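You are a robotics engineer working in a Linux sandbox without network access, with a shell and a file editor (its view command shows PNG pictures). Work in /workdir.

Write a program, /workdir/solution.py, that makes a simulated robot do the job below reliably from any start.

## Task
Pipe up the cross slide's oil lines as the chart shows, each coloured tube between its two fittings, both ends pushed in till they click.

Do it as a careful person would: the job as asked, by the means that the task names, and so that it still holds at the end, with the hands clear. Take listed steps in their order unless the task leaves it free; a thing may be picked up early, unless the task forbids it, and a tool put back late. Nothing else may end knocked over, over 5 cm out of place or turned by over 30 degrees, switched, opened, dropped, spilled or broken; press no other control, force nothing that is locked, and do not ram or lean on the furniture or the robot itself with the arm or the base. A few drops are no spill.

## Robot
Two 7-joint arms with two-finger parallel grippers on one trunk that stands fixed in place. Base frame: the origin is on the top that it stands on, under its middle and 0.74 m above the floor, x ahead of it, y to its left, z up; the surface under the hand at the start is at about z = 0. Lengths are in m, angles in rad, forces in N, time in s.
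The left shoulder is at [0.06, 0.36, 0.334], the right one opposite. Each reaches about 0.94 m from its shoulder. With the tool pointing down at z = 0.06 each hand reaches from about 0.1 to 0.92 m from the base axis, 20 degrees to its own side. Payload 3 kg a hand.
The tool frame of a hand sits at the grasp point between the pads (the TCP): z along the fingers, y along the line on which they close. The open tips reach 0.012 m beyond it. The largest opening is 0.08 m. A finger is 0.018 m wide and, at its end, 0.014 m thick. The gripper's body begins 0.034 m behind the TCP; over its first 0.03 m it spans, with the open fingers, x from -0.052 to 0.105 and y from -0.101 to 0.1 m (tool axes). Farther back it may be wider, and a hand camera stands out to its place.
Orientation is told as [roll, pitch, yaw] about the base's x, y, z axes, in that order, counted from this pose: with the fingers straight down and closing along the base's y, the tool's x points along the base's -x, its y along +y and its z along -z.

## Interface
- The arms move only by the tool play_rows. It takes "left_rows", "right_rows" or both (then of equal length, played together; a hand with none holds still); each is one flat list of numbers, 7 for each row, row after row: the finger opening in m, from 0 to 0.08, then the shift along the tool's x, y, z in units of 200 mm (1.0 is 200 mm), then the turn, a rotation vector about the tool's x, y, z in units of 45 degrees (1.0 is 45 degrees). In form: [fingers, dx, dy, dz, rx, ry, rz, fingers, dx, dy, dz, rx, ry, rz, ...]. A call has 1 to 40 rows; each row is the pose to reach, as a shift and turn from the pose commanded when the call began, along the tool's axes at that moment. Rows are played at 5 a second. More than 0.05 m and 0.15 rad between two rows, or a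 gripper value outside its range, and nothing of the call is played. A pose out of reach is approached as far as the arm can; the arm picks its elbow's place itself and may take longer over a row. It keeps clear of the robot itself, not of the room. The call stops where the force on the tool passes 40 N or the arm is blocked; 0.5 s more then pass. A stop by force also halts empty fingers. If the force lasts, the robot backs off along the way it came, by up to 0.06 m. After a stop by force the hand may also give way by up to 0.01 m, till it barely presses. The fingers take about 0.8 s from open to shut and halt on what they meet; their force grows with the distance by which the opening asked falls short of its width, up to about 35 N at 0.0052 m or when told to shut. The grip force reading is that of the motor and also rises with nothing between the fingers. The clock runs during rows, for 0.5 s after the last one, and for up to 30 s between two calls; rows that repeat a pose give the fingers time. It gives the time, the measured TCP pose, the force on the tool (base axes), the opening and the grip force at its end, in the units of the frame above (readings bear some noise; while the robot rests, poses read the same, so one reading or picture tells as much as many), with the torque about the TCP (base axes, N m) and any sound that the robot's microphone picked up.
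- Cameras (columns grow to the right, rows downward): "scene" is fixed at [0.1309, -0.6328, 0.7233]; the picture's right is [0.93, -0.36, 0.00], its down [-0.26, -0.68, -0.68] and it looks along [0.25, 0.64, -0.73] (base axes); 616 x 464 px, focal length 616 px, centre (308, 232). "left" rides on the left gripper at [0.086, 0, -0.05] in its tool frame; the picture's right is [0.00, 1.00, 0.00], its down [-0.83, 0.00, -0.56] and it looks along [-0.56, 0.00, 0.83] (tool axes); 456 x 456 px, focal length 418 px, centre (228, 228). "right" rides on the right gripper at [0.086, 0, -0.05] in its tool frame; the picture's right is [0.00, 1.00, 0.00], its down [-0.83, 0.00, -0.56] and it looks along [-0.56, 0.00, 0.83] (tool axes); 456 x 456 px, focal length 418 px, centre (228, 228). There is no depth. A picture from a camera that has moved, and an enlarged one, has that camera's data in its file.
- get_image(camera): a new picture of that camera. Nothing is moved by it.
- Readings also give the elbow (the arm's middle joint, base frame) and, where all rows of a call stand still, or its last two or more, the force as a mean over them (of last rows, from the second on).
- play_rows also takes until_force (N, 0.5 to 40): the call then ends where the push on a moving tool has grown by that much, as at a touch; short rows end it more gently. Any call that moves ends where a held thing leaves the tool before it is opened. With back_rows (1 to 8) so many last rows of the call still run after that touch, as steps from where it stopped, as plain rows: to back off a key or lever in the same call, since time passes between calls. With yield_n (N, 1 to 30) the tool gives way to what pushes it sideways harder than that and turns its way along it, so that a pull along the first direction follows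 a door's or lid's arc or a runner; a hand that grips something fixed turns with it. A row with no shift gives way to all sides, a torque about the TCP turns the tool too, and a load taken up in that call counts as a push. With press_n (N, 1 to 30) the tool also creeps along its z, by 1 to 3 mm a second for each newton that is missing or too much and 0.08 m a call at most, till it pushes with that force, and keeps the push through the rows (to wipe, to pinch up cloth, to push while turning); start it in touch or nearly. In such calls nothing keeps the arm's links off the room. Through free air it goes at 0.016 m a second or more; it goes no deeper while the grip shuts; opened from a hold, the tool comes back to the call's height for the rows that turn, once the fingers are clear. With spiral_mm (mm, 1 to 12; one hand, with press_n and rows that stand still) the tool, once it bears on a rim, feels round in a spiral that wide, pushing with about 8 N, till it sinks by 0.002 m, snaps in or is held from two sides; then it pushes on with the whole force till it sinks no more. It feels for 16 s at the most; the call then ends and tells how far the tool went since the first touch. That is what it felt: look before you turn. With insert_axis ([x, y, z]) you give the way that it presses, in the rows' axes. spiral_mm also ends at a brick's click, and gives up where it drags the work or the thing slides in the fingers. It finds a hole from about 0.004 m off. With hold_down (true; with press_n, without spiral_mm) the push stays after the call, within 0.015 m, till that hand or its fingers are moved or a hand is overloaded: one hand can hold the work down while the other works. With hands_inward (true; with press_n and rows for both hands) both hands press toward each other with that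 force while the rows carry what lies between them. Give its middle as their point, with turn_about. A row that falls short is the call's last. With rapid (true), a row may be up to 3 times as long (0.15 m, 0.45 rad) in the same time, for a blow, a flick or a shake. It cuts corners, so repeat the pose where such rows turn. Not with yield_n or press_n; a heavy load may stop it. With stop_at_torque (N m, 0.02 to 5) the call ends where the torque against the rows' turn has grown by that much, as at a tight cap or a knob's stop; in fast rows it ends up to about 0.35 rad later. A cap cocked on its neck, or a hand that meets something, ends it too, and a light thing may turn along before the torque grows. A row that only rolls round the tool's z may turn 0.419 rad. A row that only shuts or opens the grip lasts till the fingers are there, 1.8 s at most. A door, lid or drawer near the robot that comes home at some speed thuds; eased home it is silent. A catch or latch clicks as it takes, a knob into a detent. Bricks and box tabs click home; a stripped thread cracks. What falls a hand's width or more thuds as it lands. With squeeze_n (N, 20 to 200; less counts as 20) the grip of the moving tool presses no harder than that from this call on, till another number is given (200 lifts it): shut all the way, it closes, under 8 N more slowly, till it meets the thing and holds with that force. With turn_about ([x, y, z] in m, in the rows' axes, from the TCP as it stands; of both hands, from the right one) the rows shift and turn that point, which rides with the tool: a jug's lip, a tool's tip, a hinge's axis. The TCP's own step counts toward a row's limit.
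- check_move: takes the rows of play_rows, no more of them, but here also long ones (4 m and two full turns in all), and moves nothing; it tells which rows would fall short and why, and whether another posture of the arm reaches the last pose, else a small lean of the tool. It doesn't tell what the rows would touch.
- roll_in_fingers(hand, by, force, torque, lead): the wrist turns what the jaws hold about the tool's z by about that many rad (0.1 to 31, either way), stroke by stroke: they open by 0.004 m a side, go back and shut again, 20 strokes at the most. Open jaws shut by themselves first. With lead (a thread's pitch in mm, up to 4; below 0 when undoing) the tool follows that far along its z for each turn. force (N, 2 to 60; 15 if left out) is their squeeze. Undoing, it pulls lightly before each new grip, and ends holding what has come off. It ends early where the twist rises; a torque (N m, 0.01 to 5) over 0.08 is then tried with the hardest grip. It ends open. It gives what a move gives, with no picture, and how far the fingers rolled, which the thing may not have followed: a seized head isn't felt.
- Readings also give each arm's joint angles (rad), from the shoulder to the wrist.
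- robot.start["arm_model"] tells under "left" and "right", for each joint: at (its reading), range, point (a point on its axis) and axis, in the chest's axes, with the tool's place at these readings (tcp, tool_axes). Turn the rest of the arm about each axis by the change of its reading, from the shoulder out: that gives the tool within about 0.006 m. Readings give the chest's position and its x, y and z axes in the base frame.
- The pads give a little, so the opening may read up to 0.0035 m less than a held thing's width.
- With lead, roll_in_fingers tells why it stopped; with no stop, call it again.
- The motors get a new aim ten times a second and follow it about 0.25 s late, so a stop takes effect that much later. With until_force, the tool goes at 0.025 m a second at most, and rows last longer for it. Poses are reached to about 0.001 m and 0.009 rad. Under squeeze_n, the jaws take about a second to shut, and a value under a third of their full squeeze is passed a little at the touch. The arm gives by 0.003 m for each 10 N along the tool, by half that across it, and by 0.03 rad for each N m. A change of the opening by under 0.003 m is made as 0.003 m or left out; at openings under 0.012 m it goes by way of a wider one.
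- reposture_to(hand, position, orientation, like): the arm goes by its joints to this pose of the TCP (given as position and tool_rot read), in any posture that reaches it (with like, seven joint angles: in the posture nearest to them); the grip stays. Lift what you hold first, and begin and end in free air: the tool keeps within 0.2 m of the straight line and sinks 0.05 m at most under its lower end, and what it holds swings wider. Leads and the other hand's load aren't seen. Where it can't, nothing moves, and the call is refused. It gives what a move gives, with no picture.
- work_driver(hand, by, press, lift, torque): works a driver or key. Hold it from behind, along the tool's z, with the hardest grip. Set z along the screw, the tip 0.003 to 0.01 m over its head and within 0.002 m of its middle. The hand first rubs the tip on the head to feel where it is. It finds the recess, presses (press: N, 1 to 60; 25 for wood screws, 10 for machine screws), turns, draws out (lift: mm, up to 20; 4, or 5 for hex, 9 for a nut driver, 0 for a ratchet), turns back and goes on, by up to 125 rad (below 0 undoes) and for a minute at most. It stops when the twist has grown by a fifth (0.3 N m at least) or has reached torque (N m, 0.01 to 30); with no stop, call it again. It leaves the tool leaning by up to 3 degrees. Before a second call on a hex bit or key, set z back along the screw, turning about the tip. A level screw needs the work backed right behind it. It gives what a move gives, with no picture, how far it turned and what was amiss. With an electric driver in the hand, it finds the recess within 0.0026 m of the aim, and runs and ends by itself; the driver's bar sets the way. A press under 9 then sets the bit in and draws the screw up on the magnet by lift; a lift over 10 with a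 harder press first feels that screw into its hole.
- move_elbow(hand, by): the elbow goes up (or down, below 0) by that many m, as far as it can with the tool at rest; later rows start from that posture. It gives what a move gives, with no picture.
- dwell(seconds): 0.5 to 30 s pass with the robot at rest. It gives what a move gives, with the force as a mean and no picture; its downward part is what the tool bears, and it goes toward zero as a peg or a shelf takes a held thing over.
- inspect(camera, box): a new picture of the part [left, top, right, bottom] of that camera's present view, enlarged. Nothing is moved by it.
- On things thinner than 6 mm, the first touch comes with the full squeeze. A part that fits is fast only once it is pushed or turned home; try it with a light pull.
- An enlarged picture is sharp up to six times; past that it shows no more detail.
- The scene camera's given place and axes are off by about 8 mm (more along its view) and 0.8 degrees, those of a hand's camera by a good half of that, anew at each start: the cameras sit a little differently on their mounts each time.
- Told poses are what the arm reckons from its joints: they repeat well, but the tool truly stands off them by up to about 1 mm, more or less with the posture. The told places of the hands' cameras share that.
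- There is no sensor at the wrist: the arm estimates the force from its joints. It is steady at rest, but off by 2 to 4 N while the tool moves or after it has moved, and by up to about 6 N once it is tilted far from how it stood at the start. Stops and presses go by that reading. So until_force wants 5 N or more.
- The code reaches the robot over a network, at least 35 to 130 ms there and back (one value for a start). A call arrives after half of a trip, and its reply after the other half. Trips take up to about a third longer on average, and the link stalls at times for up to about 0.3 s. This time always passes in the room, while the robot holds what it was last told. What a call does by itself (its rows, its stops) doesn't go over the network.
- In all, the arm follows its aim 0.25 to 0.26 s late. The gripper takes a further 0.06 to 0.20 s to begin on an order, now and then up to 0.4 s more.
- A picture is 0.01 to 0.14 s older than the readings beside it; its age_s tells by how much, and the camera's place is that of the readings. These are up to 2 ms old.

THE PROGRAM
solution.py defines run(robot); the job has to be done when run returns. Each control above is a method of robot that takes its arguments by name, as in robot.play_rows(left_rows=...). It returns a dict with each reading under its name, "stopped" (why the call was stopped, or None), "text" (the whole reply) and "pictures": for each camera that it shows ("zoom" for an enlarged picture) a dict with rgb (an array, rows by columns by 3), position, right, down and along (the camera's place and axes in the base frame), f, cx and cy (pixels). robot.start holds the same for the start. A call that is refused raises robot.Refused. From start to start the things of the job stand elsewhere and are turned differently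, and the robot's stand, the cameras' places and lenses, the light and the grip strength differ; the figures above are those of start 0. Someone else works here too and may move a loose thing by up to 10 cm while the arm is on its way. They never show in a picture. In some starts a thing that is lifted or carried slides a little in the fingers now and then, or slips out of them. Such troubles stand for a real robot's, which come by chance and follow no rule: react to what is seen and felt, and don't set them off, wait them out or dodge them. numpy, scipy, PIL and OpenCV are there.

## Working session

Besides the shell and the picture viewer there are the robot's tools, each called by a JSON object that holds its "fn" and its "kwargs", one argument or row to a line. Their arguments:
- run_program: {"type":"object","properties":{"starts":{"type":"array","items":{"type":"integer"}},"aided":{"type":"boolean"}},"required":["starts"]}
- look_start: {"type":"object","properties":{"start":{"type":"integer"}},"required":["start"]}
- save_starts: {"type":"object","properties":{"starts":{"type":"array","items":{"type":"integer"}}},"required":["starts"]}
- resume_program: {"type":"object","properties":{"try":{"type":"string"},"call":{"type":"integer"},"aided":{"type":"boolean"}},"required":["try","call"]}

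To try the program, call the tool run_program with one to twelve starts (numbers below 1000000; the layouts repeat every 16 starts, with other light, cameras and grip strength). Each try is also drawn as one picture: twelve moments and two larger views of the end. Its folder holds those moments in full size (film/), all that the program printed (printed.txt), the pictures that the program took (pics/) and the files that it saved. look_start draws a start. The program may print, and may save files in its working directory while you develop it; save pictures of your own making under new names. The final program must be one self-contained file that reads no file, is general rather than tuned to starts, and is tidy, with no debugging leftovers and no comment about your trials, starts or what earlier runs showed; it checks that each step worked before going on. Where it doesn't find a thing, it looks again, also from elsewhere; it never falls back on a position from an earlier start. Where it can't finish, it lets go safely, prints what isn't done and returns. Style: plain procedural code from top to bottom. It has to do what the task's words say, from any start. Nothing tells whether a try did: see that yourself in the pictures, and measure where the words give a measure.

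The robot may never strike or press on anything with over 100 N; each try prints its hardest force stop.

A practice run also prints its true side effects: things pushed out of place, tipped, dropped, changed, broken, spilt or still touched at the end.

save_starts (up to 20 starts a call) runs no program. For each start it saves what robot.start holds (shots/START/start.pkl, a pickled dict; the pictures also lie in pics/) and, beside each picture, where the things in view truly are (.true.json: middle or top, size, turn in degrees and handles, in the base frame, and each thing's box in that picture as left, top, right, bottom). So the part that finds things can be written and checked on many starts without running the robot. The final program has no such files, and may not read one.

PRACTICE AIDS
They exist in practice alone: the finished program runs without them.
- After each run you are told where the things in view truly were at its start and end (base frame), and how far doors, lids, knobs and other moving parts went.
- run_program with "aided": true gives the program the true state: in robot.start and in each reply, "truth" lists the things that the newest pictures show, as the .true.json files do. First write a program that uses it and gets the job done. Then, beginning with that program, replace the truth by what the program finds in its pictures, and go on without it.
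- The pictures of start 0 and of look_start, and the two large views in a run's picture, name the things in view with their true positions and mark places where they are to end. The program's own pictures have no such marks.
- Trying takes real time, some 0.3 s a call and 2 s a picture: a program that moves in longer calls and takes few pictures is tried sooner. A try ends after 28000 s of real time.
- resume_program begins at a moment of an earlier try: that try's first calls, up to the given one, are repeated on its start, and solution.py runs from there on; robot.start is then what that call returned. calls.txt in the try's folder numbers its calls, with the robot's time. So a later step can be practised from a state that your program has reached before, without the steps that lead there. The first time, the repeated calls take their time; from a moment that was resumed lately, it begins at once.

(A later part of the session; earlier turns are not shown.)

{"fn": "run_program", "kwargs": {
  "starts": [64,66,68,69,70,71,72,73,75,77,78,79]
}}

```text
start 64: the program ran to its end; ended at 1776 s after 853 calls; force stops 0; side effects: none; picture: runs/031_start64/film.png
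truly, at the start (base frame, m): red oil tube middle [0.247, -0.193, 0.005]; red tube end middle [0.163, -0.126, 0.006], turned -120.0 degrees; yellow oil tube middle [0.295, 0.268, 0.006]; yellow tube end middle [0.227, 0.252, 0.009], turned -110.0 degrees; yellow tube end middle [0.192, 0.226, 0.006], turned -122.0 degrees; green oil tube middle [0.353, -0.232, 0.003]; green tube end middle [0.244, -0.24, 0.006], turned -72.0 degrees; green tube end middle [0.259, -0.288, 0.006], turned -72.0 degrees; white oil tube middle [0.368, 0.597, 0.003]; white tube end middle [0.262, 0.57, 0.006], turned -63.0 degrees; white tube end middle [0.285, 0.526, 0.006], turned -63.0 degrees; orange oil tube middle [0.295, 0.324, 0.003]; orange tube end middle [0.196, 0.371, 0.006], turned -102.0 degrees; orange tube end middle [0.186, 0.322, 0.006], turned -102.0 degrees; black oil tube middle [0.25, -0.069, 0.003]; black tube end middle [0.146, -0.026, 0.006], turned -90.0 degrees
truly, at the end (base frame, m): red oil tube middle [0.29, 0.195, 0.066]; red tube end middle [0.269, 0.201, 0.044], turned 30.0 degrees; red tube end middle [0.377, 0.235, 0.05], turned 19.0 degrees; yellow oil tube middle [0.345, 0.121, 0.063]; yellow tube end middle [0.444, 0.087, 0.058], turned 30.0 degrees; yellow tube end middle [0.269, 0.16, 0.044], turned 56.0 degrees; green oil tube middle [0.344, 0.168, 0.067]; green tube end middle [0.269, 0.12, 0.044], turned -123.0 degrees; green tube end middle [0.381, 0.129, 0.058], turned 90.0 degrees; white oil tube middle [0.361, 0.093, 0.075]; white tube end middle [0.269, 0.08, 0.044], turned -124.0 degrees; white tube end middle [0.381, 0.045, 0.058], turned 87.0 degrees; orange oil tube middle [0.355, 0.044, 0.075]; orange tube end middle [0.381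, -0.04, 0.058], turned 180.0 degrees; orange tube end middle [0.269, 0.04, 0.044], turned 59.0 degrees; black oil tube middle [0.358, -0.046, 0.061]
y1-114 y1-230 y1-265 y1+352 yWAY+428 b5+501 bSCREW-544 bSCREW+619 o4-628 o4-639 o4-656 o4-668 o4-674 o4-680 o4-691 o4-708 o4-770 o4-816 o4+926 oSTOP+1007 rOUT-1067 rOUT-1108 rOUT-1189 rOUT+1269 rIN-1301 rIN-1334 rIN-1368 rIN-1408 rIN+1472 g2+1550 gGIB+1615 w3+1685 wNUT+1747 check; All six lines are piped up.

start 66: the program ran to its end; ended at 1087 s after 577 calls; force stops 0; side effects: none; picture: runs/031_start66/film.png
truly, at the start (base frame, m): red oil tube middle [0.344, -0.187, 0.003]; red tube end middle [0.238, -0.162, 0.006], turned -90.0 degrees; red tube end middle [0.238, -0.212, 0.006], turned -90.0 degrees; yellow oil tube middle [0.306, 0.335, 0.006]; yellow tube end middle [0.201, 0.309, 0.006], turned 99.0 degrees; yellow tube end middle [0.238, 0.263, 0.007], turned 144.0 degrees; green oil tube middle [0.399, -0.34, 0.003]; green tube end middle [0.317, -0.269, 0.006], turned -118.0 degrees; green tube end middle [0.294, -0.313, 0.006], turned -118.0 degrees; white oil tube middle [0.29, 0.421, 0.003]; white tube end middle [0.212, 0.499, 0.006], turned -125.0 degrees; white tube end middle [0.188, 0.456, 0.006], turned -122.0 degrees; orange oil tube middle [0.392, 0.479, 0.003]; orange tube end middle [0.294, 0.528, 0.006], turned -104.0 degrees; orange tube end middle [0.282, 0.479, 0.006], turned -104.0 degrees; black oil tube middle [0.453, -0.089, 0.003]
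truly, at the end (base frame, m): red oil tube middle [0.342, 0.29, 0.049]; red tube end middle [0.427, 0.285, 0.05], turned -19.0 degrees; red tube end middle [0.319, 0.25, 0.044], turned -178.0 degrees; yellow oil tube middle [0.419, 0.215, 0.103]; yellow tube end middle [0.319, 0.21, 0.044], turned -63.0 degrees; yellow tube end middle [0.494, 0.137, 0.058], turned 62.0 degrees; green oil tube middle [0.384, 0.23, 0.07]; green tube end middle [0.319, 0.17, 0.044], turned -123.0 degrees; green tube end middle [0.431, 0.179, 0.058], turned 59.0 degrees; white oil tube middle [0.402, 0.164, 0.071]; white tube end middle [0.319, 0.13, 0.044], turned -35.0 degrees; white tube end middle [0.431, 0.095, 0.058], turned 61.0 degrees; orange oil tube middle [0.411, 0.094, 0.083]; orange tube end middle [0.319, 0.09, 0.044], turned -123.0 degrees; orange tube end middle [0.431, 0.011, 0.058], turned 89.0 degrees; black oil tube middle [0.412, 0.098, 0.067]
y1-108 y1+207 yWAY+270 b5+337 bSCREW+400 rOUT+475 rIN-510 rIN-542 rIN+608 w3-649 w3+728 wNUT+791 o4+859 oSTOP+920 g2+996 gGIB+1059 check; All six lines are piped up.

start 68: the program ran to its end; ended at 1235 s after 682 calls; force stops 0; side effects: none; picture: runs/031_start68/film.png
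truly, at the start (base frame, m): red oil tube middle [0.31, -0.266, 0.003]; red tube end middle [0.205, -0.293, 0.006], turned -62.0 degrees; red tube end middle [0.228, -0.337, 0.006], turned -62.0 degrees; yellow oil tube middle [0.301, 0.218, 0.003]; green oil tube middle [0.385, -0.398, 0.003]; green tube end middle [0.283, -0.437, 0.006], turned -56.0 degrees; green tube end middle [0.31, -0.478, 0.006], turned -56.0 degrees; white oil tube middle [0.482, 0.353, 0.003]; white tube end middle [0.374, 0.366, 0.006], turned -84.0 degrees; white tube end middle [0.378, 0.316, 0.006], turned -84.0 degrees; orange oil tube middle [0.285, 0.349, 0.003]; black oil tube middle [0.378, -0.191, 0.003]; black tube end middle [0.267, -0.167, 0.006], turned -71.0 degrees; black tube end middle [0.283, -0.215, 0.006], turned -71.0 degrees; oil line chart middle [0.598, -0.161, 0.133], turned -88.0 degrees
truly, at the end (base frame, m): red oil tube middle [0.347, 0.066, 0.075]; red tube end middle [0.269, 0.1, 0.044], turned 34.0 degrees; red tube end middle [0.377, 0.135, 0.05], turned -20.0 degrees; yellow oil tube middle [0.348, -0.02, 0.071]; yellow tube end middle [0.444, -0.013, 0.058], turned 120.0 degrees; yellow tube end middle [0.269, 0.06, 0.044], turned -178.0 degrees; green oil tube middle [0.347, 0.046, 0.052]; green tube end middle [0.381, 0.029, 0.058], turned -179.0 degrees; green tube end middle [0.269, 0.02, 0.044], turned -57.0 degrees; white oil tube middle [0.318, -0.088, 0.059]; white tube end middle [0.382, -0.055, 0.058], turned 61.0 degrees; white tube end middle [0.269, -0.02, 0.044], turned -123.0 degrees; orange oil tube middle [0.296, -0.152, 0.092]; orange tube end middle [0.381, -0.139, 0.058], turned 122.0 degrees; orange tube end middle [0.269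, -0.06, 0.044], turned -122.0 degrees; black oil tube middle [0.361, -0.132, 0.065]
b5-90 b5+158 bSCREW+229 y1-270 y1-305 y1+392 yWAY+453 rOUT-487 rOUT+577 rIN+640 o4-650 o4-685 o4+759 oSTOP+831 w3+901 wNUT+966 g2+1039 gGIB+1112 check NUT:0.51/1.5 GIB:0.54/1.5; homeNUT homeGIB check; All six lines are piped up.

start 69: the program ran to its end; ended at 1051 s after 540 calls; force stops 0; side effects: none; picture: runs/031_start69/film.png
truly, at the start (base frame, m): red oil tube middle [0.307, -0.16, 0.003]; red tube end middle [0.198, -0.157, 0.006], turned -78.0 degrees; red tube end middle [0.208, -0.206, 0.006], turned -78.0 degrees; yellow oil tube middle [0.327, 0.222, 0.003]; yellow tube end middle [0.226, 0.238, 0.006], turned -98.0 degrees; yellow tube end middle [0.219, 0.188, 0.006], turned -98.0 degrees; green oil tube middle [0.297, -0.234, 0.003]; green tube end middle [0.19, -0.265, 0.006], turned -55.0 degrees; green tube end middle [0.219, -0.306, 0.006], turned -55.0 degrees; white oil tube middle [0.495, 0.454, 0.003]; white tube end middle [0.399, 0.505, 0.006], turned -105.0 degrees; white tube end middle [0.386, 0.457, 0.006], turned -105.0 degrees; orange oil tube middle [0.372, 0.359, 0.003]; orange tube end middle [0.295, 0.437, 0.006], turned -122.0 degrees; orange tube end middle [0.269, 0.394, 0.006], turned -122.0 degrees; black oil tube middle [0.426, -0.141, 0.003]
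truly, at the end (base frame, m): red oil tube middle [0.349, 0.166, 0.049]; red tube end middle [0.427, 0.185, 0.05], turned -18.0 degrees; red tube end middle [0.318, 0.149, 0.044], turned -122.0 degrees; yellow oil tube middle [0.397, 0.033, 0.084]; yellow tube end middle [0.494, 0.037, 0.058], turned 178.0 degrees; yellow tube end middle [0.319, 0.11, 0.044], turned -58.0 degrees; green oil tube middle [0.362, 0.13, 0.094]; green tube end middle [0.431, 0.079, 0.058], turned -17.0 degrees; green tube end middle [0.319, 0.07, 0.044], turned 6.0 degrees; white oil tube middle [0.397, 0.067, 0.096]; white tube end middle [0.319, 0.03, 0.044], turned -123.0 degrees; white tube end middle [0.431, -0.005, 0.058], turned 75.0 degrees; orange oil tube middle [0.418, -0.032, 0.071]; orange tube end middle [0.319, -0.01, 0.044], turned -122.0 degrees; orange tube end middle [0.43, -0.089, 0.058], turned 86.0 degrees; black oil tube middle [0.421, -0.006, 0.077]
b5+142 bSCREW+204 y1+280 yWAY+344 rOUT+422 rIN+488 g2-524 g2+599 gGIB-633 gGIB+710 o4-744 o4+821 oSTOP+886 w3+957 wNUT+1021 check; All six lines are piped up.

start 70: the program ran to its end; ended at 1044 s after 545 calls; force stops 0; side effects: none; picture: runs/031_start70/film.png
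truly, at the start (base frame, m): red oil tube middle [0.308, -0.135, 0.003]; red tube end middle [0.198, -0.122, 0.006], turned -79.0 degrees; red tube end middle [0.207, -0.171, 0.006], turned -79.0 degrees; yellow oil tube middle [0.432, 0.252, 0.003]; yellow tube end middle [0.347, 0.271, 0.006], turned -107.0 degrees; yellow tube end middle [0.324, 0.245, 0.006], turned -118.0 degrees; green oil tube middle [0.355, -0.359, 0.003]; green tube end middle [0.246, -0.367, 0.006], turned -73.0 degrees; green tube end middle [0.261, -0.415, 0.006], turned -73.0 degrees; white oil tube middle [0.371, 0.429, 0.003]; white tube end middle [0.281, 0.474, 0.006], turned -117.0 degrees; white tube end middle [0.259, 0.43, 0.006], turned -117.0 degrees; orange oil tube middle [0.543, 0.358, 0.003]; orange tube end middle [0.441, 0.397, 0.006], turned -98.0 degrees; orange tube end middle [0.434, 0.348, 0.006], turned -98.0 degrees; black oil tube middle [0.519, -0.174, 0.003]
truly, at the end (base frame, m): red oil tube middle [0.346, 0.188, 0.051]; red tube end middle [0.427, 0.185, 0.05], turned -19.0 degrees; red tube end middle [0.319, 0.15, 0.044], turned -150.0 degrees; yellow oil tube middle [0.406, 0.112, 0.077]; yellow tube end middle [0.494, 0.037, 0.058], turned -179.0 degrees; yellow tube end middle [0.319, 0.11, 0.044], turned -57.0 degrees; green oil tube middle [0.387, 0.02, 0.068]; green tube end middle [0.431, 0.079, 0.058], turned 119.0 degrees; green tube end middle [0.319, 0.07, 0.044], turned -57.0 degrees; white oil tube middle [0.399, 0.063, 0.07]; white tube end middle [0.319, 0.03, 0.044], turned -123.0 degrees; white tube end middle [0.431, -0.005, 0.058], turned 0.0 degrees; orange oil tube middle [0.35, -0.106, 0.085]; orange tube end middle [0.431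, -0.089, 0.058], turned 122.0 degrees; orange tube end middle [0.319, -0.01, 0.044], turned -123.0 degrees; black oil tube middle [0.405, -0.086, 0.062]
rOUT+146 rIN+210 y1+293 yWAY-332 yWAY+402 b5+479 bSCREW+540 o4+624 oSTOP+700 g2-735 g2+808 gGIB+867 w3+940 wNUT+1016 check; All six lines are piped up.

start 71: the program ran to its end; ended at 2490 s after 1375 calls; force stops 2, the hardest at 126 N; side effects: none; picture: runs/031_start71/film.png
truly, at the start (base frame, m): red oil tube middle [0.318, -0.159, 0.003]; red tube end middle [0.228, -0.098, 0.006], turned -111.0 degrees; red tube end middle [0.21, -0.144, 0.006], turned -111.0 degrees; yellow oil tube middle [0.538, 0.347, 0.003]; yellow tube end middle [0.429, 0.342, 0.006], turned -74.0 degrees; yellow tube end middle [0.442, 0.294, 0.006], turned -74.0 degrees; green oil tube middle [0.422, -0.377, 0.003]; green tube end middle [0.346, -0.299, 0.006], turned -123.0 degrees; green tube end middle [0.319, -0.341, 0.006], turned -123.0 degrees; white oil tube middle [0.474, 0.482, 0.003]; white tube end middle [0.377, 0.532, 0.006], turned -104.0 degrees; white tube end middle [0.365, 0.483, 0.006], turned -104.0 degrees; orange oil tube middle [0.289, 0.366, 0.003]; orange tube end middle [0.183, 0.338, 0.006], turned -62.0 degrees; orange tube end middle [0.207, 0.294, 0.006], turned -62.0 degrees; black oil tube middle [0.425, -0.126, 0.003]
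truly, at the end (base frame, m): red oil tube middle [0.444, 0.18, 0.042]; red tube end middle [0.433, 0.253, 0.04], turned -46.0 degrees; red tube end middle [0.399, 0.099, 0.006], turned -8.0 degrees; yellow oil tube middle [0.425, 0.169, 0.076]; yellow tube end middle [0.32, 0.16, 0.044], turned -122.0 degrees; yellow tube end middle [0.494, 0.088, 0.058], turned -30.0 degrees; green oil tube middle [0.383, 0.18, 0.062]; green tube end middle [0.319, 0.12, 0.044], turned -122.0 degrees; green tube end middle [0.431, 0.129, 0.058], turned -26.0 degrees; white oil tube middle [0.401, 0.115, 0.088]; white tube end middle [0.319, 0.08, 0.044], turned -123.0 degrees; white tube end middle [0.431, 0.045, 0.058], turned -30.0 degrees; orange oil tube middle [0.358, -0.044, 0.051]; orange tube end middle [0.431, -0.039, 0.058], turned 154.0 degrees; orange tube end middle [0.319, 0.04, 0.044], turned -64.0 degrees; black oil tube middle [0.41, -0.05, 0.062]
o4-109 o4+212 oSTOP+306 rOUT-369 rOUT-446 rOUT-578 rOUT-628 rOUT+699 rIN-774 rIN-840 rIN-906 rIN-978 rIN-1043 rIN-1115 rIN-1183 rIN-1252 rIN-1322 b5+1400 bSCREW+1479 y1-1516 y1+1614 yWAY+1680 g2+1757 gGIB+1820 w3+1892 wNUT+1958 check; rIN-2026pop check OUT:0.15/-1.0; r?? check; r?? check; r?? check; r?? check; r?? check; Not done: the red tube is not home in OUT, the red tube is not home in IN.

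start 72: the program ran to its end; ended at 1163 s after 657 calls; force stops 0; side effects: none; picture: runs/031_start72/film.png
truly, at the start (base frame, m): red oil tube middle [0.334, -0.208, 0.003]; red tube end middle [0.236, -0.16, 0.006], turned -102.0 degrees; red tube end middle [0.226, -0.209, 0.006], turned -102.0 degrees; yellow oil tube middle [0.279, 0.208, 0.003]; yellow tube end middle [0.18, 0.19, 0.006], turned -81.0 degrees; yellow tube end middle [0.188, 0.14, 0.006], turned -81.0 degrees; green oil tube middle [0.435, -0.414, 0.003]; green tube end middle [0.352, -0.342, 0.006], turned -118.0 degrees; green tube end middle [0.329, -0.387, 0.006], turned -118.0 degrees; white oil tube middle [0.376, 0.445, 0.003]; white tube end middle [0.308, 0.53, 0.006], turned -129.0 degrees; white tube end middle [0.277, 0.491, 0.006], turned -129.0 degrees; orange oil tube middle [0.287, 0.355, 0.003]; orange tube end middle [0.18, 0.374, 0.006], turned -87.0 degrees; orange tube end middle [0.183, 0.324, 0.006], turned -87.0 degrees; black oil tube middle [0.3, 0.021, 0.03]
truly, at the end (base frame, m): red oil tube middle [0.344, 0.184, 0.051]; red tube end middle [0.426, 0.185, 0.05], turned -20.0 degrees; red tube end middle [0.319, 0.15, 0.044], turned -121.0 degrees; yellow oil tube middle [0.403, 0.021, 0.086]; yellow tube end middle [0.494, 0.037, 0.058], turned 179.0 degrees; yellow tube end middle [0.319, 0.11, 0.044], turned -59.0 degrees; green oil tube middle [0.384, 0.133, 0.087]; green tube end middle [0.319, 0.07, 0.044], turned -122.0 degrees; green tube end middle [0.431, 0.079, 0.058], turned 0.0 degrees; white oil tube middle [0.392, -0.025, 0.08]; white tube end middle [0.319, 0.03, 0.044], turned -123.0 degrees; white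 tube end middle [0.431, -0.005, 0.058], turned 60.0 degrees; orange oil tube middle [0.418, -0.03, 0.079]; orange tube end middle [0.319, -0.01, 0.044], turned 176.0 degrees; orange tube end middle [0.431, -0.089, 0.058], turned 28.0 degrees; black oil tube middle [0.408, -0.011, 0.083]
b5+144 bSCREW+212 y1+284 yWAY+343 rOUT+413 rIN+478 o4-490 o4-495 o4-506 o4-523 o4-539 o4-550 o4-555 o4-567 o4-625 o4-664 o4+736 oSTOP+795 g2+882 gGIB+944 w3+1012 wNUT+1089 check WAY:0.53/2.0; homeWAY check; All six lines are piped up.

start 73: the program ran to its end; ended at 1210 s after 618 calls; force stops 0; side effects: none; picture: runs/031_start73/film.png
truly, at the start (base frame, m): red oil tube middle [0.325, -0.285, 0.003]; red tube end middle [0.22, -0.258, 0.006], turned -91.0 degrees; red tube end middle [0.219, -0.308, 0.006], turned -91.0 degrees; yellow oil tube middle [0.464, 0.252, 0.003]; yellow tube end middle [0.38, 0.321, 0.006], turned -116.0 degrees; yellow tube end middle [0.357, 0.276, 0.006], turned -116.0 degrees; green oil tube middle [0.437, -0.318, 0.003]; green tube end middle [0.33, -0.341, 0.006], turned -71.0 degrees; green tube end middle [0.35, -0.385, 0.006], turned -65.0 degrees; white oil tube middle [0.45, 0.469, 0.003]; white tube end middle [0.34, 0.47, 0.006], turned -77.0 degrees; white tube end middle [0.352, 0.421, 0.006], turned -77.0 degrees; orange oil tube middle [0.309, 0.315, 0.003]; orange tube end middle [0.214, 0.291, 0.006], turned -80.0 degrees; orange tube end middle [0.223, 0.241, 0.006], turned -80.0 degrees; black oil tube middle [0.415, -0.193, 0.003]
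truly, at the end (base frame, m): red oil tube middle [0.358, 0.148, 0.089]; red tube end middle [0.269, 0.149, 0.045], turned 145.0 degrees; red tube end middle [0.377, 0.185, 0.05], turned -20.0 degrees; yellow oil tube middle [0.35, 0.041, 0.066]; yellow tube end middle [0.444, 0.037, 0.058], turned -25.0 degrees; yellow tube end middle [0.269, 0.11, 0.044], turned -123.0 degrees; green oil tube middle [0.328, 0.128, 0.091]; green tube end middle [0.269, 0.07, 0.044], turned -123.0 degrees; green tube end middle [0.381, 0.079, 0.058], turned -30.0 degrees; white oil tube middle [0.345, 0.067, 0.085]; white tube end middle [0.269, 0.03, 0.044], turned -123.0 degrees; white tube end middle [0.381, -0.005, 0.058], turned -60.0 degrees; orange oil tube middle [0.289, -0.09, 0.062]; orange tube end middle [0.381, -0.089, 0.058], turned 179.0 degrees; orange tube end middle [0.268, -0.01, 0.044], turned 26.0 degrees; black oil tube middle [0.363, -0.106, 0.093]
y1+139 yWAY+203 o4-238 o4-275 o4+354 oSTOP-400 oSTOP+474 b5+546 bSCREW-590 bSCREW-654 bSCREW+717 rOUT-756 rOUT+842 rIN+904 w3+977 wNUT+1039 g2+1117 gGIB+1181 check; All six lines are piped up.

start 75: the program ran to its end; ended at 1256 s after 696 calls; force stops 0; side effects: none; picture: runs/031_start75/film.png
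truly, at the start (base frame, m): red oil tube middle [0.51, -0.26, 0.003]; red tube end middle [0.435, -0.179, 0.006], turned -94.0 degrees; red tube end middle [0.431, -0.229, 0.006], turned -94.0 degrees; yellow oil tube middle [0.3, 0.183, 0.011]; yellow tube end middle [0.23, 0.264, 0.006], turned -126.0 degrees; yellow tube end middle [0.2, 0.224, 0.006], turned -126.0 degrees; green oil tube middle [0.454, -0.385, 0.003]; green tube end middle [0.366, -0.321, 0.006], turned -113.0 degrees; green tube end middle [0.346, -0.367, 0.006], turned -113.0 degrees; white oil tube middle [0.355, 0.398, 0.003]; white tube end middle [0.267, 0.463, 0.006], turned -114.0 degrees; white tube end middle [0.247, 0.417, 0.006], turned -114.0 degrees; orange oil tube middle [0.475, 0.285, 0.003]; orange tube end middle [0.373, 0.323, 0.006], turned -97.0 degrees; orange tube end middle [0.367, 0.273, 0.006], turned -97.0 degrees; black oil tube middle [0.308, -0.182, 0.003]
truly, at the end (base frame, m): red oil tube middle [0.331, 0.189, 0.068]; red tube end middle [0.319, 0.15, 0.044], turned -90.0 degrees; red tube end middle [0.427, 0.185, 0.05], turned -19.0 degrees; yellow oil tube middle [0.429, 0.112, 0.083]; yellow tube end middle [0.319, 0.11, 0.044], turned -124.0 degrees; yellow tube end middle [0.494, 0.037, 0.058], turned 1.0 degrees; green oil tube middle [0.385, 0.13, 0.084]; green tube end middle [0.319, 0.07, 0.044], turned -123.0 degrees; green tube end middle [0.431, 0.079, 0.058], turned -32.0 degrees; white oil tube middle [0.403, 0.061, 0.066]; white tube end middle [0.319, 0.03, 0.044], turned -122.0 degrees; white tube end middle [0.431, -0.005, 0.058], turned 0.0 degrees; orange oil tube middle [0.35, -0.106, 0.096]; orange tube end middle [0.431,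 -0.089, 0.058], turned 152.0 degrees; orange tube end middle [0.319, -0.01, 0.044], turned -123.0 degrees; black oil tube middle [0.414, -0.004, 0.071]
y1-106 y1+187 yWAY+249 b5+321 bSCREW+380 o4+446 oSTOP+520 rOUT+589 rIN+656pop check IN:0.09/2.5; rIN-712 rIN-755 rIN-818 rIN-860 rIN+924 w3-963 w3+1034 wNUT+1095 g2+1169 gGIB+1230 check; All six lines are piped up.

start 77: the program ran to its end; ended at 1236 s after 602 calls; force stops 0; side effects: none; picture: runs/031_start77/film.png
truly, at the start (base frame, m): red oil tube middle [0.458, -0.256, 0.004]; red tube end middle [0.35, -0.232, 0.006], turned -91.0 degrees; red tube end middle [0.355, -0.285, 0.006], turned -87.0 degrees; yellow oil tube middle [0.298, 0.284, 0.003]; yellow tube end middle [0.189, 0.288, 0.006], turned -79.0 degrees; yellow tube end middle [0.199, 0.239, 0.006], turned -79.0 degrees; green oil tube middle [0.407, -0.32, 0.003]; green tube end middle [0.304, -0.356, 0.006], turned -58.0 degrees; green tube end middle [0.331, -0.398, 0.006], turned -58.0 degrees; white oil tube middle [0.456, 0.497, 0.003]; white tube end middle [0.348, 0.491, 0.006], turned -74.0 degrees; white tube end middle [0.362, 0.443, 0.006], turned -74.0 degrees; orange oil tube middle [0.307, 0.372, 0.003]; orange tube end middle [0.207, 0.415, 0.006], turned -100.0 degrees; orange tube end middle [0.198, 0.366, 0.006], turned -100.0 degrees; black oil tube middle [0.24, -0.146, 0.003]
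truly, at the end (base frame, m): red oil tube middle [0.337, 0.164, 0.073]; red tube end middle [0.377, 0.185, 0.05], turned -140.0 degrees; red tube end middle [0.269, 0.15, 0.044], turned -178.0 degrees; yellow oil tube middle [0.377, 0.097, 0.06]; yellow tube end middle [0.269, 0.109, 0.044], turned -56.0 degrees; yellow tube end middle [0.444, 0.038, 0.058], turned -121.0 degrees; green oil tube middle [0.328, 0.134, 0.077]; green tube end middle [0.381, 0.079, 0.058], turned -25.0 degrees; green tube end middle [0.269, 0.07, 0.044], turned -56.0 degrees; white oil tube middle [0.349, 0.067, 0.099]; white tube end middle [0.269, 0.03, 0.044], turned -123.0 degrees; white tube end middle [0.381, -0.005, 0.058], turned 0.0 degrees; orange oil tube middle [0.364, -0.005, 0.081]; orange tube end middle [0.269, -0.01, 0.044], turned -122.0 degrees; orange tube end middle [0.381, -0.089, 0.058], turned 0.0 degrees; black oil tube middle [0.364, -0.09, 0.055]
b5+161 bSCREW+238 y1-281 y1+352 yWAY+445 rOUT-509 rOUT-575 rOUT+657 rIN+719 o4-761 o4+838 oSTOP+921 g2+994 gGIB+1071 w3+1141 wNUT+1204 check WAY:0.29/0.0; All six lines are piped up.

start 78: the program ran to its end; ended at 1074 s after 555 calls; force stops 0; side effects: none; picture: runs/031_start78/film.png
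truly, at the start (base frame, m): red oil tube middle [0.518, -0.14, 0.003]; red tube end middle [0.427, -0.08, 0.006], turned -110.0 degrees; red tube end middle [0.41, -0.127, 0.006], turned -110.0 degrees; yellow oil tube middle [0.365, 0.397, 0.003]; yellow tube end middle [0.255, 0.421, 0.006], turned -88.0 degrees; yellow tube end middle [0.263, 0.369, 0.006], turned -96.0 degrees; green oil tube middle [0.305, -0.276, 0.003]; green tube end middle [0.199, -0.252, 0.006], turned -89.0 degrees; green tube end middle [0.199, -0.302, 0.006], turned -89.0 degrees; white oil tube middle [0.483, 0.606, 0.003]; white tube end middle [0.377, 0.58, 0.006], turned -63.0 degrees; white tube end middle [0.4, 0.535, 0.006], turned -63.0 degrees; orange oil tube middle [0.439, 0.4, 0.004]; orange tube end middle [0.336, 0.443, 0.007], turned -108.0 degrees; orange tube end middle [0.332, 0.393, 0.006], turned -99.0 degrees; black oil tube middle [0.37, -0.06, 0.003]
truly, at the end (base frame, m): red oil tube middle [0.401, 0.252, 0.104]; red tube end middle [0.427, 0.285, 0.05], turned -20.0 degrees; red tube end middle [0.319, 0.249, 0.045], turned -59.0 degrees; yellow oil tube middle [0.425, 0.21, 0.084]; yellow tube end middle [0.494, 0.137, 0.058], turned 120.0 degrees; yellow tube end middle [0.319, 0.209, 0.044], turned 58.0 degrees; green oil tube middle [0.392, 0.229, 0.082]; green tube end middle [0.319, 0.17, 0.044], turned -123.0 degrees; green tube end middle [0.431, 0.18, 0.058], turned -61.0 degrees; white oil tube middle [0.379, 0.093, 0.051]; white tube end middle [0.431, 0.096, 0.058], turned -120.0 degrees; white tube end middle [0.319, 0.13, 0.044], turned -123.0 degrees; orange oil tube middle [0.349, -0.005, 0.09]; orange tube end middle [0.431, 0.011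, 0.058], turned 120.0 degrees; orange tube end middle [0.319, 0.09, 0.044], turned -123.0 degrees; black oil tube middle [0.42, 0.003, 0.068]
b5+137 bSCREW+210 o4+282 oSTOP+375 y1-413 y1+484 yWAY+547 rOUT+621 rIN+686 w3+759 wNUT+857 g2-902 g2+985 gGIB+1046 check; All six lines are piped up.

start 79: the program ran to its end; ended at 1031 s after 529 calls; force stops 0; side effects: none; picture: runs/031_start79/film.png
truly, at the start (base frame, m): red oil tube middle [0.305, -0.152, 0.004]; red tube end middle [0.198, -0.128, 0.006], turned -90.0 degrees; red tube end middle [0.201, -0.178, 0.006], turned -88.0 degrees; yellow oil tube middle [0.474, 0.363, 0.003]; yellow tube end middle [0.386, 0.426, 0.006], turned -115.0 degrees; yellow tube end middle [0.365, 0.381, 0.006], turned -115.0 degrees; green oil tube middle [0.327, -0.208, 0.004]; green tube end middle [0.221, -0.222, 0.006], turned -70.0 degrees; green tube end middle [0.233, -0.268, 0.006], turned -68.0 degrees; white oil tube middle [0.477, 0.515, 0.003]; white tube end middle [0.4, 0.592, 0.006], turned -122.0 degrees; white tube end middle [0.374, 0.549, 0.006], turned -122.0 degrees; orange oil tube middle [0.335, 0.317, 0.006]; orange tube end middle [0.252, 0.383, 0.006], turned -118.0 degrees; orange tube end middle [0.229, 0.338, 0.006], turned -118.0 degrees; black oil tube middle [0.465, -0.068, 0.003]
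truly, at the end (base frame, m): red oil tube middle [0.34, 0.259, 0.066]; red tube end middle [0.427, 0.285, 0.05], turned -18.0 degrees; red tube end middle [0.319, 0.25, 0.045], turned -121.0 degrees; yellow oil tube middle [0.425, 0.216, 0.081]; yellow tube end middle [0.319, 0.21, 0.044], turned -123.0 degrees; yellow tube end middle [0.494, 0.137, 0.058], turned -31.0 degrees; green oil tube middle [0.386, 0.229, 0.073]; green tube end middle [0.319, 0.17, 0.044], turned -122.0 degrees; green tube end middle [0.431, 0.18, 0.059], turned 60.0 degrees; white oil tube middle [0.403, 0.163, 0.065]; white tube end middle [0.319, 0.13, 0.044], turned -123.0 degrees; white tube end middle [0.431, 0.095, 0.058], turned 0.0 degrees; orange oil tube middle [0.384, 0.06, 0.071]; orange tube end middle [0.319, 0.09, 0.044], turned 35.0 degrees; orange tube end middle [0.431, 0.011, 0.058], turned 121.0 degrees; black oil tube middle [0.413, 0.094, 0.068]
b5+141 bSCREW+203 o4-243 o4+313 oSTOP-357 oSTOP+425 y1+493 yWAY+558 rOUT+635 rIN+702 w3+778 wNUT+842 g2+932 gGIB+1000 check; All six lines are piped up.
```

```bash
cd /workdir/dev; mkdir -p old/v31; cp src.py part2.py chart.py part3.py old/v31/; cp ../solution.py old/v31_solution.py; cat lg.sh; grep -n -i "force on\|stopped\|passed\|thud\|pop\|=====\|PRESS\|grasp\|spot" ../runs/031_start71/log.txt | cut -c1-260 | head -150
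```

```text
#!/bin/bash
# compact log view: drops uneventful moves unless a third argument is given
python3 - "$@" <<'P'
import sys,re
w=int(sys.argv[2]) if len(sys.argv)>2 else 200
for l in open(sys.argv[1]+'/log.txt'):
    m=re.search(r' miss (\[[^\]]*\])',l)
    if m and len(sys.argv)<4:
        e=eval(m.group(1));F=eval(re.search(r' F (\[[^\]]*\])',l).group(1))
        if max(map(abs,e[:3]))<6 and max(map(abs,e[3:]))<50 and 'heard' not in l and 'stopped' not in l and max(map(abs,F))<8: continue
    if ' scene ' in l and len(sys.argv)<4: continue
    l=re.sub(r'(\.[0-9]{3})[0-9]+',r'\1',l.strip()).replace(', ',',').replace('0.','.').replace('np.float64','').replace('the force on the tool changed by as much as until_force','UF')
    print(l[:w])
P
45:[34 56] ===== orange 4
48:[36 75] grasp left [-0.002, 0.7, 0.0, 0.026, 1.75] [0.2104, 0.2964, 0.0165, 0.4189, 0.7] hind 0.0 room 0.0058 reach 0.0154
57:[45 92] spot [0.3613, 0.391] -148 [0.039, 0.021, 0.059, 0.03, 0.18, 0.0, 0.0]
65:[53 109] ===== orange 4
68:[56 115] grasp left [0.012, 0.0, 0.0, 0.026, 0.0] [0.3561, 0.401, 0.0134, -2.7227, 0.0] hind 0.0 room 0.0377 reach 0.0245
84:[74 159] spot [0.3959, -0.1969] 108 [0.093, 0.154, 0.003, 0.07, 0.25, 0.0, 0.017]
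91:[82 173] right to [0.3186, 0.0409, 0.062, 1.0, 0.0] miss [0, 0, 5, -2, 4, 2] q [0.66, 0.35, 0.3, 2.45, -0.28, 0.37, 0.2] F [0.6, -1.9, 0.8] w 0.0125 stopped in row 6 (right hand): the force on the tool changed by as much as was asked; the  
92:[83 184] PRESS 4 0.8 ['the right : [0.0011, 0.0, -0.0051]'] [1.5, 0.5, 5.5] 0.0125
96:[89 203] PRESS 4 -2.2 ['the right : [-0.0017, -0.0027, -0.0078]', 'heard: snap'] [-1.2, -2.9, -1.0] 0.011
103:[95 212] ===== orange STOP
106:[97 215] grasp left [0.012, 0.0, 0.0, 0.026, 0.0] [0.4426, -0.1833, 0.0134, -3.9794, 0.0] hind 0.5508 room 0.0185 reach 0.0413
126:[122 278] right to [0.4302, -0.0387, 0.076, 0.0, 0.0] miss [1, 0, 4, -2, 1, 0] q [0.48, 0.33, 0.21, 2.42, -0.17, 0.41, 0.83] F [2.3, 0.2, -0.2] w 0.0125 stopped in row 6 (right hand): the force on the tool changed by as much as was asked; the  
127:[123 285] PRESS STOP -0.2 ['the right : [-0.0008, -0.0013, -0.0037]'] [0.3, -1.4, 4.0] 0.0125
130:[128 294] right to [0.4302, -0.0387, 0.076, 0.0, 0.0] miss [0, 0, 3, 0, 0, -2] q [0.49, 0.33, 0.2, 2.42, -0.17, 0.41, 0.84] F [2.6, -2.6, 0.4] w 0.0125 stopped in row 7 (right hand): the force on the tool changed by as much as was asked; the  
131:[129 298] PRESS STOP -0.6 ['the right : [0.0011, -0.0003, -0.007]', 'heard: snap'] [1.2, -0.4, 0.2] 0.0125
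138:[135 306] ===== red OUT
141:[137 309] grasp right [0.012, 0.0, 0.0, 0.026, 0.0] [0.217, -0.0927, 0.0134, -0.4189, 0.0] hind 0.0 room 0.0234 reach 0.0348
157:[154 353] spot [0.2955, -0.1973] 124 [0.036, 0.012, 0.057, 0.03, 0.12, 0.0, 0.0]
165:[161 369] ===== red OUT
168:[163 374] grasp right [0.012, 0.0, 0.0, 0.026, 0.0] [0.3037, -0.1937, 0.0134, 2.3038, 0.0] hind 0.0 room 0.0543 reach 0.021
185:[181 424] spot [0.1982, -0.1139] -36 [0.034, 0.039, 0.073, 0.03, 0.12, 0.0, 0.0]
193:[190 446] ===== red OUT
196:[193 454] grasp right [0.012, 0.0, 0.0, 0.026, 0.0] [0.1731, -0.0784, 0.0134, 3.5605, 0.0] hind 0.0 room 0.0034 reach 0.0288
213:[212 505] spot [0.4016, 0.4839] -84 [0.088, 0.107, 0.004, 0.037, 0.25, 0.0, 0.006]
220:[220 522] left to [0.4206, 0.2379, 0.0667, -0.35, -0.3491] miss [0, 0, 3, 0, 2, -4] q [0.71, 0.27, -0.21, 2.54, 2.46, 0.0, -2.29] F [1.0, 1.7, -0.8] w 0.011 stopped in row 7 (left hand): the force on the tool changed by as much as was asked; the c 
221:[221 528] PRESS OUT -1.1 ['the left : [0.0052, -0.0001, -0.0099]'] [5.3, -0.2, -0.8] 0.011
224:[226 537] left to [0.4206, 0.2379, 0.0667, -0.35, -0.3491] miss [1, -1, 2, 2, 4, 4] q [0.73, 0.27, -0.22, 2.53, 2.46, -0.0, -2.28] F [-0.3, 0.5, 0.7] w 0.011 stopped in row 7 (left hand): the force on the tool changed by as much as was asked; the c 
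225:[227 544] PRESS OUT -1.7 ['the left : [0.004, -0.0022, -0.0096]'] [4.4, -2.8, -1.5] 0.011
229:[233 561] PRESS OUT -2.3 ['the left : [0.0034, 0.0001, -0.009]'] [3.6, -0.3, -1.6] 0.011
232:[236 565] spot [0.3726, 0.3675] 76 [0.034, 0.072, 0.044, 0.03, 0.12, 0.0, 0.0]
240:[243 578] ===== red OUT
258:[255 606] grasp left [0.0, 0.0, 0.0, 0.02, 1.4] [0.4339, 0.4302, 0.0119, 1.0472, 0.0] hind 0.0 room 0.0353 reach 0.1003
269:[266 628] ===== red OUT
272:[268 632] grasp left [0.012, 0.0, 0.0, 0.026, 0.0] [0.389, 0.3888, 0.0134, 0.4189, 0.0] hind 0.0 room 0.0187 reach 0.0537
288:[285 672] spot [0.2255, 0.0883] 36 [0.069, 0.08, 0.036, 0.019, 0.25, 0.0, 0.025]
295:[293 687] right to [0.4206, 0.2327, 0.0667, 0.35, -0.3491] miss [0, -1, 3, 0, 0, 2] q [-1.31, -1.02, 2.31, 1.76, 0.88, 0.51, 0.25] F [-1.3, -2.3, 0.7] w 0.0125 stopped in row 7 (right hand): the force on the tool changed by as much as was asked; the  ['sto
296:[294 690] PRESS OUT -1.3 ['the right : [0.0001, 0.0003, -0.0073]', 'heard: snap', 'stops so far: 1, the hardest at 40 N'] [0.5, -0.0, 0.4] 0.0125
303:[300 699] ===== red IN
320:[317 737] right to [0.4208, 0.2329, 0.0857, 0.3487, -0.356] miss [0, 0, 0, 0, 0, 0] q [0.73, 0.73, 0.34, 1.77, -0.9, 0.54, 1.36] F [0.4, -2.5, -1.4] w 0.0125  ['heard: pop', 'stops so far: 1, the hardest at 40 N']
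321:[317 737] spot [0.3672, -0.0073] 76 [0.175, 0.126, 0.003, 0.024, 0.25, 0.0, 0.037]
329:[326 756] right to [0.4206, 0.2327, 0.0667, 0.35, -0.3491] miss [1, 1, 3, 2, 0, 4] q [0.69, 0.78, 0.38, 1.75, -0.97, 0.55, 1.39] F [4.6, -1.6, 0.2] w 0.011 stopped in row 7 (right hand): the force on the tool changed by as much as was asked; the  ['stops s
330:[327 766] PRESS OUT -1.0 ['the right : [0.0001, 0.001, -0.0075]', 'heard: snap', 'stops so far: 1, the hardest at 40 N'] [0.9, 1.5, 0.2] 0.011
337:[333 774] ===== red IN
353:[349 808] right to [0.4205, 0.2326, 0.0861, 0.3473, -0.349] miss [0, 0, 1, 1, 0, 2] q [0.59, 0.77, 0.49, 1.76, -1.03, 0.62, 1.41] F [2.0, -3.9, -2.2] w 0.011  ['heard: pop', 'stops so far: 1, the hardest at 40 N']
354:[349 808] spot [0.3672, -0.0073] 76 [0.175, 0.126, 0.003, 0.024, 0.25, 0.0, 0.037]
362:[358 827] right to [0.4206, 0.2327, 0.0667, 0.35, -0.3491] miss [0, 0, 4, -1, -3, 0] q [0.56, 0.83, 0.54, 1.74, -1.12, 0.64, 1.46] F [0.4, -2.6, 2.1] w 0.011 stopped in row 6 (right hand): the force on the tool changed by as much as was asked; the  ['stops
363:[359 831] PRESS OUT -0.5 ['the right : [-0.0003, 0.0001, -0.0072]', 'heard: snap', 'stops so far: 1, the hardest at 40 N'] [-0.7, -0.0, 0.2] 0.011
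370:[365 840] ===== red IN
386:[381 875] right to [0.4211, 0.2327, 0.0862, 0.3527, -0.356] miss [1, 0, 0, 0, 0, 0] q [0.47, 0.83, 0.65, 1.74, -1.18, 0.69, 1.47] F [0.7, -2.1, -1.8] w 0.011  ['heard: pop', 'stops so far: 1, the hardest at 40 N']
387:[381 875] spot [0.2479, 0.0616] 44 [0.105, 0.107, 0.006, 0.002, 0.25, 0.0, 0.029]
396:[391 897] PRESS OUT -1.6 ['the right : [0.0002, 0.0, -0.0072]', 'heard: snap', 'stops so far: 1, the hardest at 40 N'] [1.0, -0.0, 1.0] 0.011
403:[397 906] ===== red IN
420:[414 946] right to [0.4206, 0.2332, 0.0854, 0.3533, -0.348] miss [-1, -1, 0, -1, 0, -2] q [0.74, 0.73, 0.33, 1.77, -0.88, 0.55, 1.34] F [1.4, -2.1, -0.8] w 0.011  ['heard: pop', 'stops so far: 1, the hardest at 40 N']
421:[414 946] spot [0.3672, -0.0073] 76 [0.175, 0.126, 0.003, 0.024, 0.25, 0.0, 0.037]
430:[424 968] PRESS OUT -2.6 ['the right : [-0.0005, -0.0002, -0.0071]', 'heard: snap', 'stops so far: 1, the hardest at 40 N'] [0.1, 0.4, -0.3] 0.011
437:[430 978] ===== red IN
453:[446 1012] right to [0.4202, 0.2327, 0.0861, 0.3517, -0.356] miss [1, 0, -1, -2, 0, -1] q [0.61, 0.77, 0.47, 1.76, -1.03, 0.6, 1.42] F [0.1, -2.9, -0.7] w 0.011  ['heard: pop', 'stops so far: 1, the hardest at 40 N']
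454:[446 1012] spot [0.2479, 0.0616] 44 [0.105, 0.107, 0.005, 0.002, 0.25, 0.0, 0.029]
462:[455 1031] right to [0.4206, 0.2327, 0.0667, 0.35, -0.3491] miss [0, 0, 4, 0, 0, -2] q [0.47, 0.87, 0.65, 1.72, -1.2, 0.7, 1.48] F [1.5, -2.3, 1.4] w 0.011 stopped in row 7 (right hand): the force on the tool changed by as much as was asked; the  ['stops s
463:[456 1034] PRESS OUT -0.4 ['the right : [-0.0002, -0.0001, -0.0069]', 'heard: snap', 'stops so far: 1, the hardest at 40 N'] [-0.6, -0.0, 0.2] 0.011
470:[462 1043] ===== red IN
487:[479 1084] right to [0.4202, 0.2327, 0.0852, 0.3453, -0.361] miss [0, 0, 0, 0, 0, 0] q [0.73, 0.73, 0.33, 1.77, -0.91, 0.54, 1.37] F [0.7, -0.6, 0.7] w 0.011  ['heard: pop', 'stops so far: 1, the hardest at 40 N']
488:[479 1084] spot [0.2479, 0.0616] 44 [0.105, 0.107, 0.019, 0.002, 0.25, 0.0, 0.029]
496:[488 1102] right to [0.4206, 0.2327, 0.0667, 0.35, -0.3491] miss [0, 0, 3, -6, 0, 0] q [0.61, 0.81, 0.48, 1.74, -1.06, 0.61, 1.44] F [-0.2, -2.0, -0.4] w 0.011 stopped in row 6 (right hand): the force on the tool changed by as much as was asked; the  ['sto
497:[489 1106] PRESS OUT -1.3 ['the right : [-0.0002, -0.0001, -0.007]', 'heard: snap', 'stops so far: 1, the hardest at 40 N'] [-0.3, 0.2, -0.6] 0.011
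504:[495 1115] ===== red IN
520:[511 1151] right to [0.4212, 0.2327, 0.0865, 0.3498, -0.351] miss [0, 0, -1, -2, 0, -1] q [0.5, 0.81, 0.6, 1.75, -1.13, 0.66, 1.45] F [-0.3, -2.8, 0.5] w 0.011  ['heard: pop', 'stops so far: 1, the hardest at 40 N']
521:[511 1151] spot [0.3672, -0.0073] 76 [0.175, 0.126, 0.003, 0.024, 0.25, 0.0, 0.037]
529:[520 1171] right to [0.4206, 0.2327, 0.0667, 0.35, -0.3491] miss [1, 0, 3, 3, -2, 0] q [0.44, 0.89, 0.69, 1.72, -1.24, 0.72, 1.49] F [1.8, -0.6, 1.2] w 0.011 stopped in row 7 (right hand): the force on the tool changed by as much as was asked; the  ['stops
530:[521 1174] PRESS OUT -0.6 ['the right : [0.0, 0.0, -0.0069]', 'heard: snap', 'stops so far: 1, the hardest at 40 N'] [1.0, 0.9, 1.0] 0.011
537:[527 1183] ===== red IN
554:[544 1221] right to [0.4206, 0.2331, 0.086, 0.348, -0.353] miss [1, -1, 0, 0, 0, 0] q [0.72, 0.73, 0.34, 1.77, -0.9, 0.55, 1.36] F [1.5, -2.9, -1.8] w 0.011  ['heard: pop', 'stops so far: 1, the hardest at 40 N']
555:[544 1221] spot [0.1928, 0.1498] 20 [-0.004, -0.003, 0.047, 0.044, 0.25, 0.0, 0.022]
564:[554 1243] PRESS OUT -2.2 ['the right : [-0.0002, 0.0, -0.0073]', 'heard: snap', 'stops so far: 1, the hardest at 40 N'] [-0.0, 0.3, 0.1] 0.011
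571:[560 1252] ===== red IN
587:[576 1290] right to [0.4203, 0.2324, 0.0859, 0.3503, -0.349] miss [0, 0, 0, 0, 0, 0] q [0.53, 0.8, 0.57, 1.75, -1.1, 0.66, 1.44] F [1.2, -2.1, -0.4] w 0.011  ['heard: pop', 'stops so far: 1, the hardest at 40 N']
588:[576 1290] spot [0.3672, -0.0073] 76 [0.175, 0.126, 0.003, 0.024, 0.25, 0.0, 0.037]
596:[585 1310] right to [0.4206, 0.2327, 0.0667, 0.35, -0.3491] miss [0, 0, 4, 4, -4, -7] q [0.49, 0.86, 0.62, 1.72, -1.19, 0.69, 1.48] F [0.0, -3.7, -0.2] w 0.011 stopped in row 7 (right hand): the force on the tool changed by as much as was asked; the  ['sto
597:[586 1313] PRESS OUT -0.4 ['the right : [-0.0005, 0.0, -0.0073]', 'heard: snap', 'stops so far: 1, the hardest at 40 N'] [-0.6, 0.2, 0.1] 0.011
604:[592 1322] ===== black 5
607:[594 1325] grasp left [0.012, 0.0, 0.0, 0.026, 0.0] [0.3045, -0.0994, 0.0134, -0.4189, 0.0] hind 0.0586 room 0.0154 reach 0.1073
624:[612 1369] spot [0.3957, -0.2369] 108 [0.079, 0.143, 0.038, 0.07, 0.25, 0.0, 0.011]
631:[620 1384] right to [0.3184, 0.0009, 0.062, 1.0, 0.0] miss [0, 0, 2, 0, -2, 0] q [-0.9, -0.75, 2.01, 2.46, 1.22, 0.72, -0.87] F [2.0, -1.1, -0.3] w 0.0112 stopped in row 7 (right hand): the force on the tool changed by as much as was asked; the  ['stops so
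632:[621 1392] PRESS 5 -1.9 ['the right : [0.0021, -0.0008, -0.0085]', 'heard: snap', 'stops so far: 1, the hardest at 40 N'] [1.9, -0.8, -0.2] 0.011
639:[627 1400] ===== black SCREW
642:[629 1404] grasp left [0.012, 0.0, 0.0, 0.026, 0.0] [0.4296, -0.2327, 0.0134, -4.1888, 0.0] hind 0.0 room 0.0233 reach 0.026
664:[656 1470] PRESS SCREW -2.0 ['the right : [0.0006, 0.0, -0.0075]', 'heard: snap', 'stops so far: 1, the hardest at 40 N'] [0.3, 0.2, 0.5] 0.011
671:[662 1479] ===== yellow 1
675:[665 1486] grasp left [-0.002, 0.0, -0.7, 0.039, 1.89] [0.4306, 0.3419, 0.0134, -0.4906, 0.0] hind 0.0 room 0.0084 reach 0.0922
684:[674 1503] spot [0.5972, 0.4829] -106 [0.135, 0.137, 0.038, 0.03, 0.22, 0.6, 0.0]
692:[681 1516] ===== yellow 1
709:[692 1542] grasp left [0.012, 0.0, 0.0, 0.026, 0.0] [0.6016, 0.4996, 0.0134, -1.885, 0.0] hind 0.0 room 0.0472 reach 0.1298
726:[710 1587] spot [0.1943, -0.0556] 60 [0.044, 0.08, 0.071, 0.068, 0.25, 0.0, 0.01]
733:[718 1602] right to [0.3193, 0.1609, 0.062, 1.0, 0.0] miss [-1, 0, 3, -4, 5, 2] q [0.42, 0.69, 0.68, 2.04, -0.7, 0.66, 0.57] F [-2.1, -1.8, 1.9] w 0.011 stopped in row 7 (right hand): the force on the tool changed by as much as was asked; the  ['stops so f
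734:[719 1606] PRESS 1 -1.2 ['the right : [-0.0001, -0.0003, -0.0067]', 'heard: snap', 'stops so far: 1, the hardest at 40 N'] [-0.5, 0.2, -0.3] 0.011
741:[725 1614] ===== yellow WAY
744:[727 1618] grasp right [0.012, 0.0, 0.0, 0.026, 0.0] [0.2072, -0.0567, 0.0134, 0.8378, 0.0] hind 0.0 room 0.0369 reach 0.0601
763:[749 1667] left to [0.4939, 0.0869, 0.076, 0.0, 0.0] miss [0, -1, 3, 0, 0, 0] q [-0.06, 0.44, 0.57, 2.32, -0.51, 0.49, 0.92] F [-0.1, 0.4, 0.7] w 0.0125 stopped in row 7 (left hand): the force on the tool changed by as much as was asked; the c ['stops so f
764:[750 1671] PRESS WAY -1.5 ['the left : [0.0001, 0.0004, -0.0071]', 'heard: snap', 'stops so far: 1, the hardest at 40 N'] [0.3, 0.1, 1.6] 0.0125
771:[756 1680] ===== green 2
775:[759 1686] grasp left [0.012, 0.0, 0.0, 0.026, 0.0] [0.3365, -0.2916, 0.0134, -0.6283, 0.0] hind 0.0 room 0.0624 reach 0.0348
792:[777 1730] spot [0.1941, -0.0956] 60 [0.011, 0.053, 0.078, 0.07, 0.25, 0.0, 0.01]
799:[785 1744] right to [0.3191, 0.1209, 0.062, 1.0, 0.0] miss [0, 0, 3, 0, -2, -3] q [-1.16, -0.72, 2.28, 2.16, 0.9, 0.68, -0.52] F [-1.2, -1.7, 2.0] w 0.011 stopped in row 7 (right hand): the force on the tool changed by as much as was asked; the  ['stops so
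800:[786 1748] PRESS 2 -1.0 ['the right : [0.0001, -0.0006, -0.007]', 'heard: snap', 'stops so far: 1, the hardest at 40 N'] [0.3, -0.5, 0.6] 0.011
807:[792 1757] ===== green GIB
810:[794 1760] grasp right [0.012, 0.0, 0.0, 0.026, 0.0] [0.2143, -0.1111, 0.0134, 0.6283, 0.0] hind 0.0 room 0.0612 reach 0.019
830:[817 1812] PRESS GIB -2.2 ['the left : [-0.0004, -0.0001, -0.0074]', 'heard: snap', 'stops so far: 1, the hardest at 40 N'] [-0.6, -0.7, 0.5] 0.0125
837:[823 1820] ===== white 3
840:[825 1824] grasp left [0.012, 0.0, 0.0, 0.026, 0.0] [0.3662, 0.5338, 0.0134, -0.2094, 0.0] hind 0.0 room 0.0607 reach 0.0742
857:[843 1864] spot [0.3623, -0.1653] 100 [0.077, 0.131, 0.012, 0.063, 0.25, 0.0, 0.022]
865:[852 1883] PRESS 3 -3.4 ['the right : [0.0001, -0.001, -0.0087]', 'heard: snap', 'stops so far: 1, the hardest at 40 N'] [-0.7, -0.7, -2.1] 0.0112
872:[858 1892] ===== white NUT
875:[860 1895] grasp right [0.012, 0.0, 0.0, 0.026, 0.0] [0.3495, -0.1907, 0.0134, 1.4661, 0.0] hind 0.0 room 0.0748 reach 0.0584
894:[882 1945] left to [0.4307, 0.0453, 0.076, 0.0, 0.0] miss [1, -1, 2, -4, -2, -2] q [0.28, 0.35, 0.38, 2.43, -0.32, 0.41, 0.93] F [0.2, -1.1, 0.5] w 0.0125 stopped in row 7 (left hand): the force on the tool changed by as much as was asked; the c ['stops so
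895:[883 1949] PRESS NUT -2.0 ['the left : [-0.0004, 0.0, -0.0063]', 'heard: snap', 'stops so far: 1, the hardest at 40 N'] [0.3, -0.7, 1.0] 0.0125
908:[942 1976] ===== red IN
924:[958 2021] right to [0.4205, 0.2328, 0.0918, 0.294, -0.3695] miss [4, 11, 11, 10, -23, 29] q [0.76, 0.74, 0.35, 1.69, -0.93, 0.7, 1.4] F [-1.8, -4.7, -2.6] w 0.0017 stopped in row 7 (right hand): the force on the tool passed its limit at 126 N (the readin 
934:[1014 2044] ===== red OUT
972:[1085 2126] ===== red OUT
1011:[1157 2212] ===== red OUT
1050:[1229 2300] ===== red OUT
1089:[1301 2390] ===== red OUT
```

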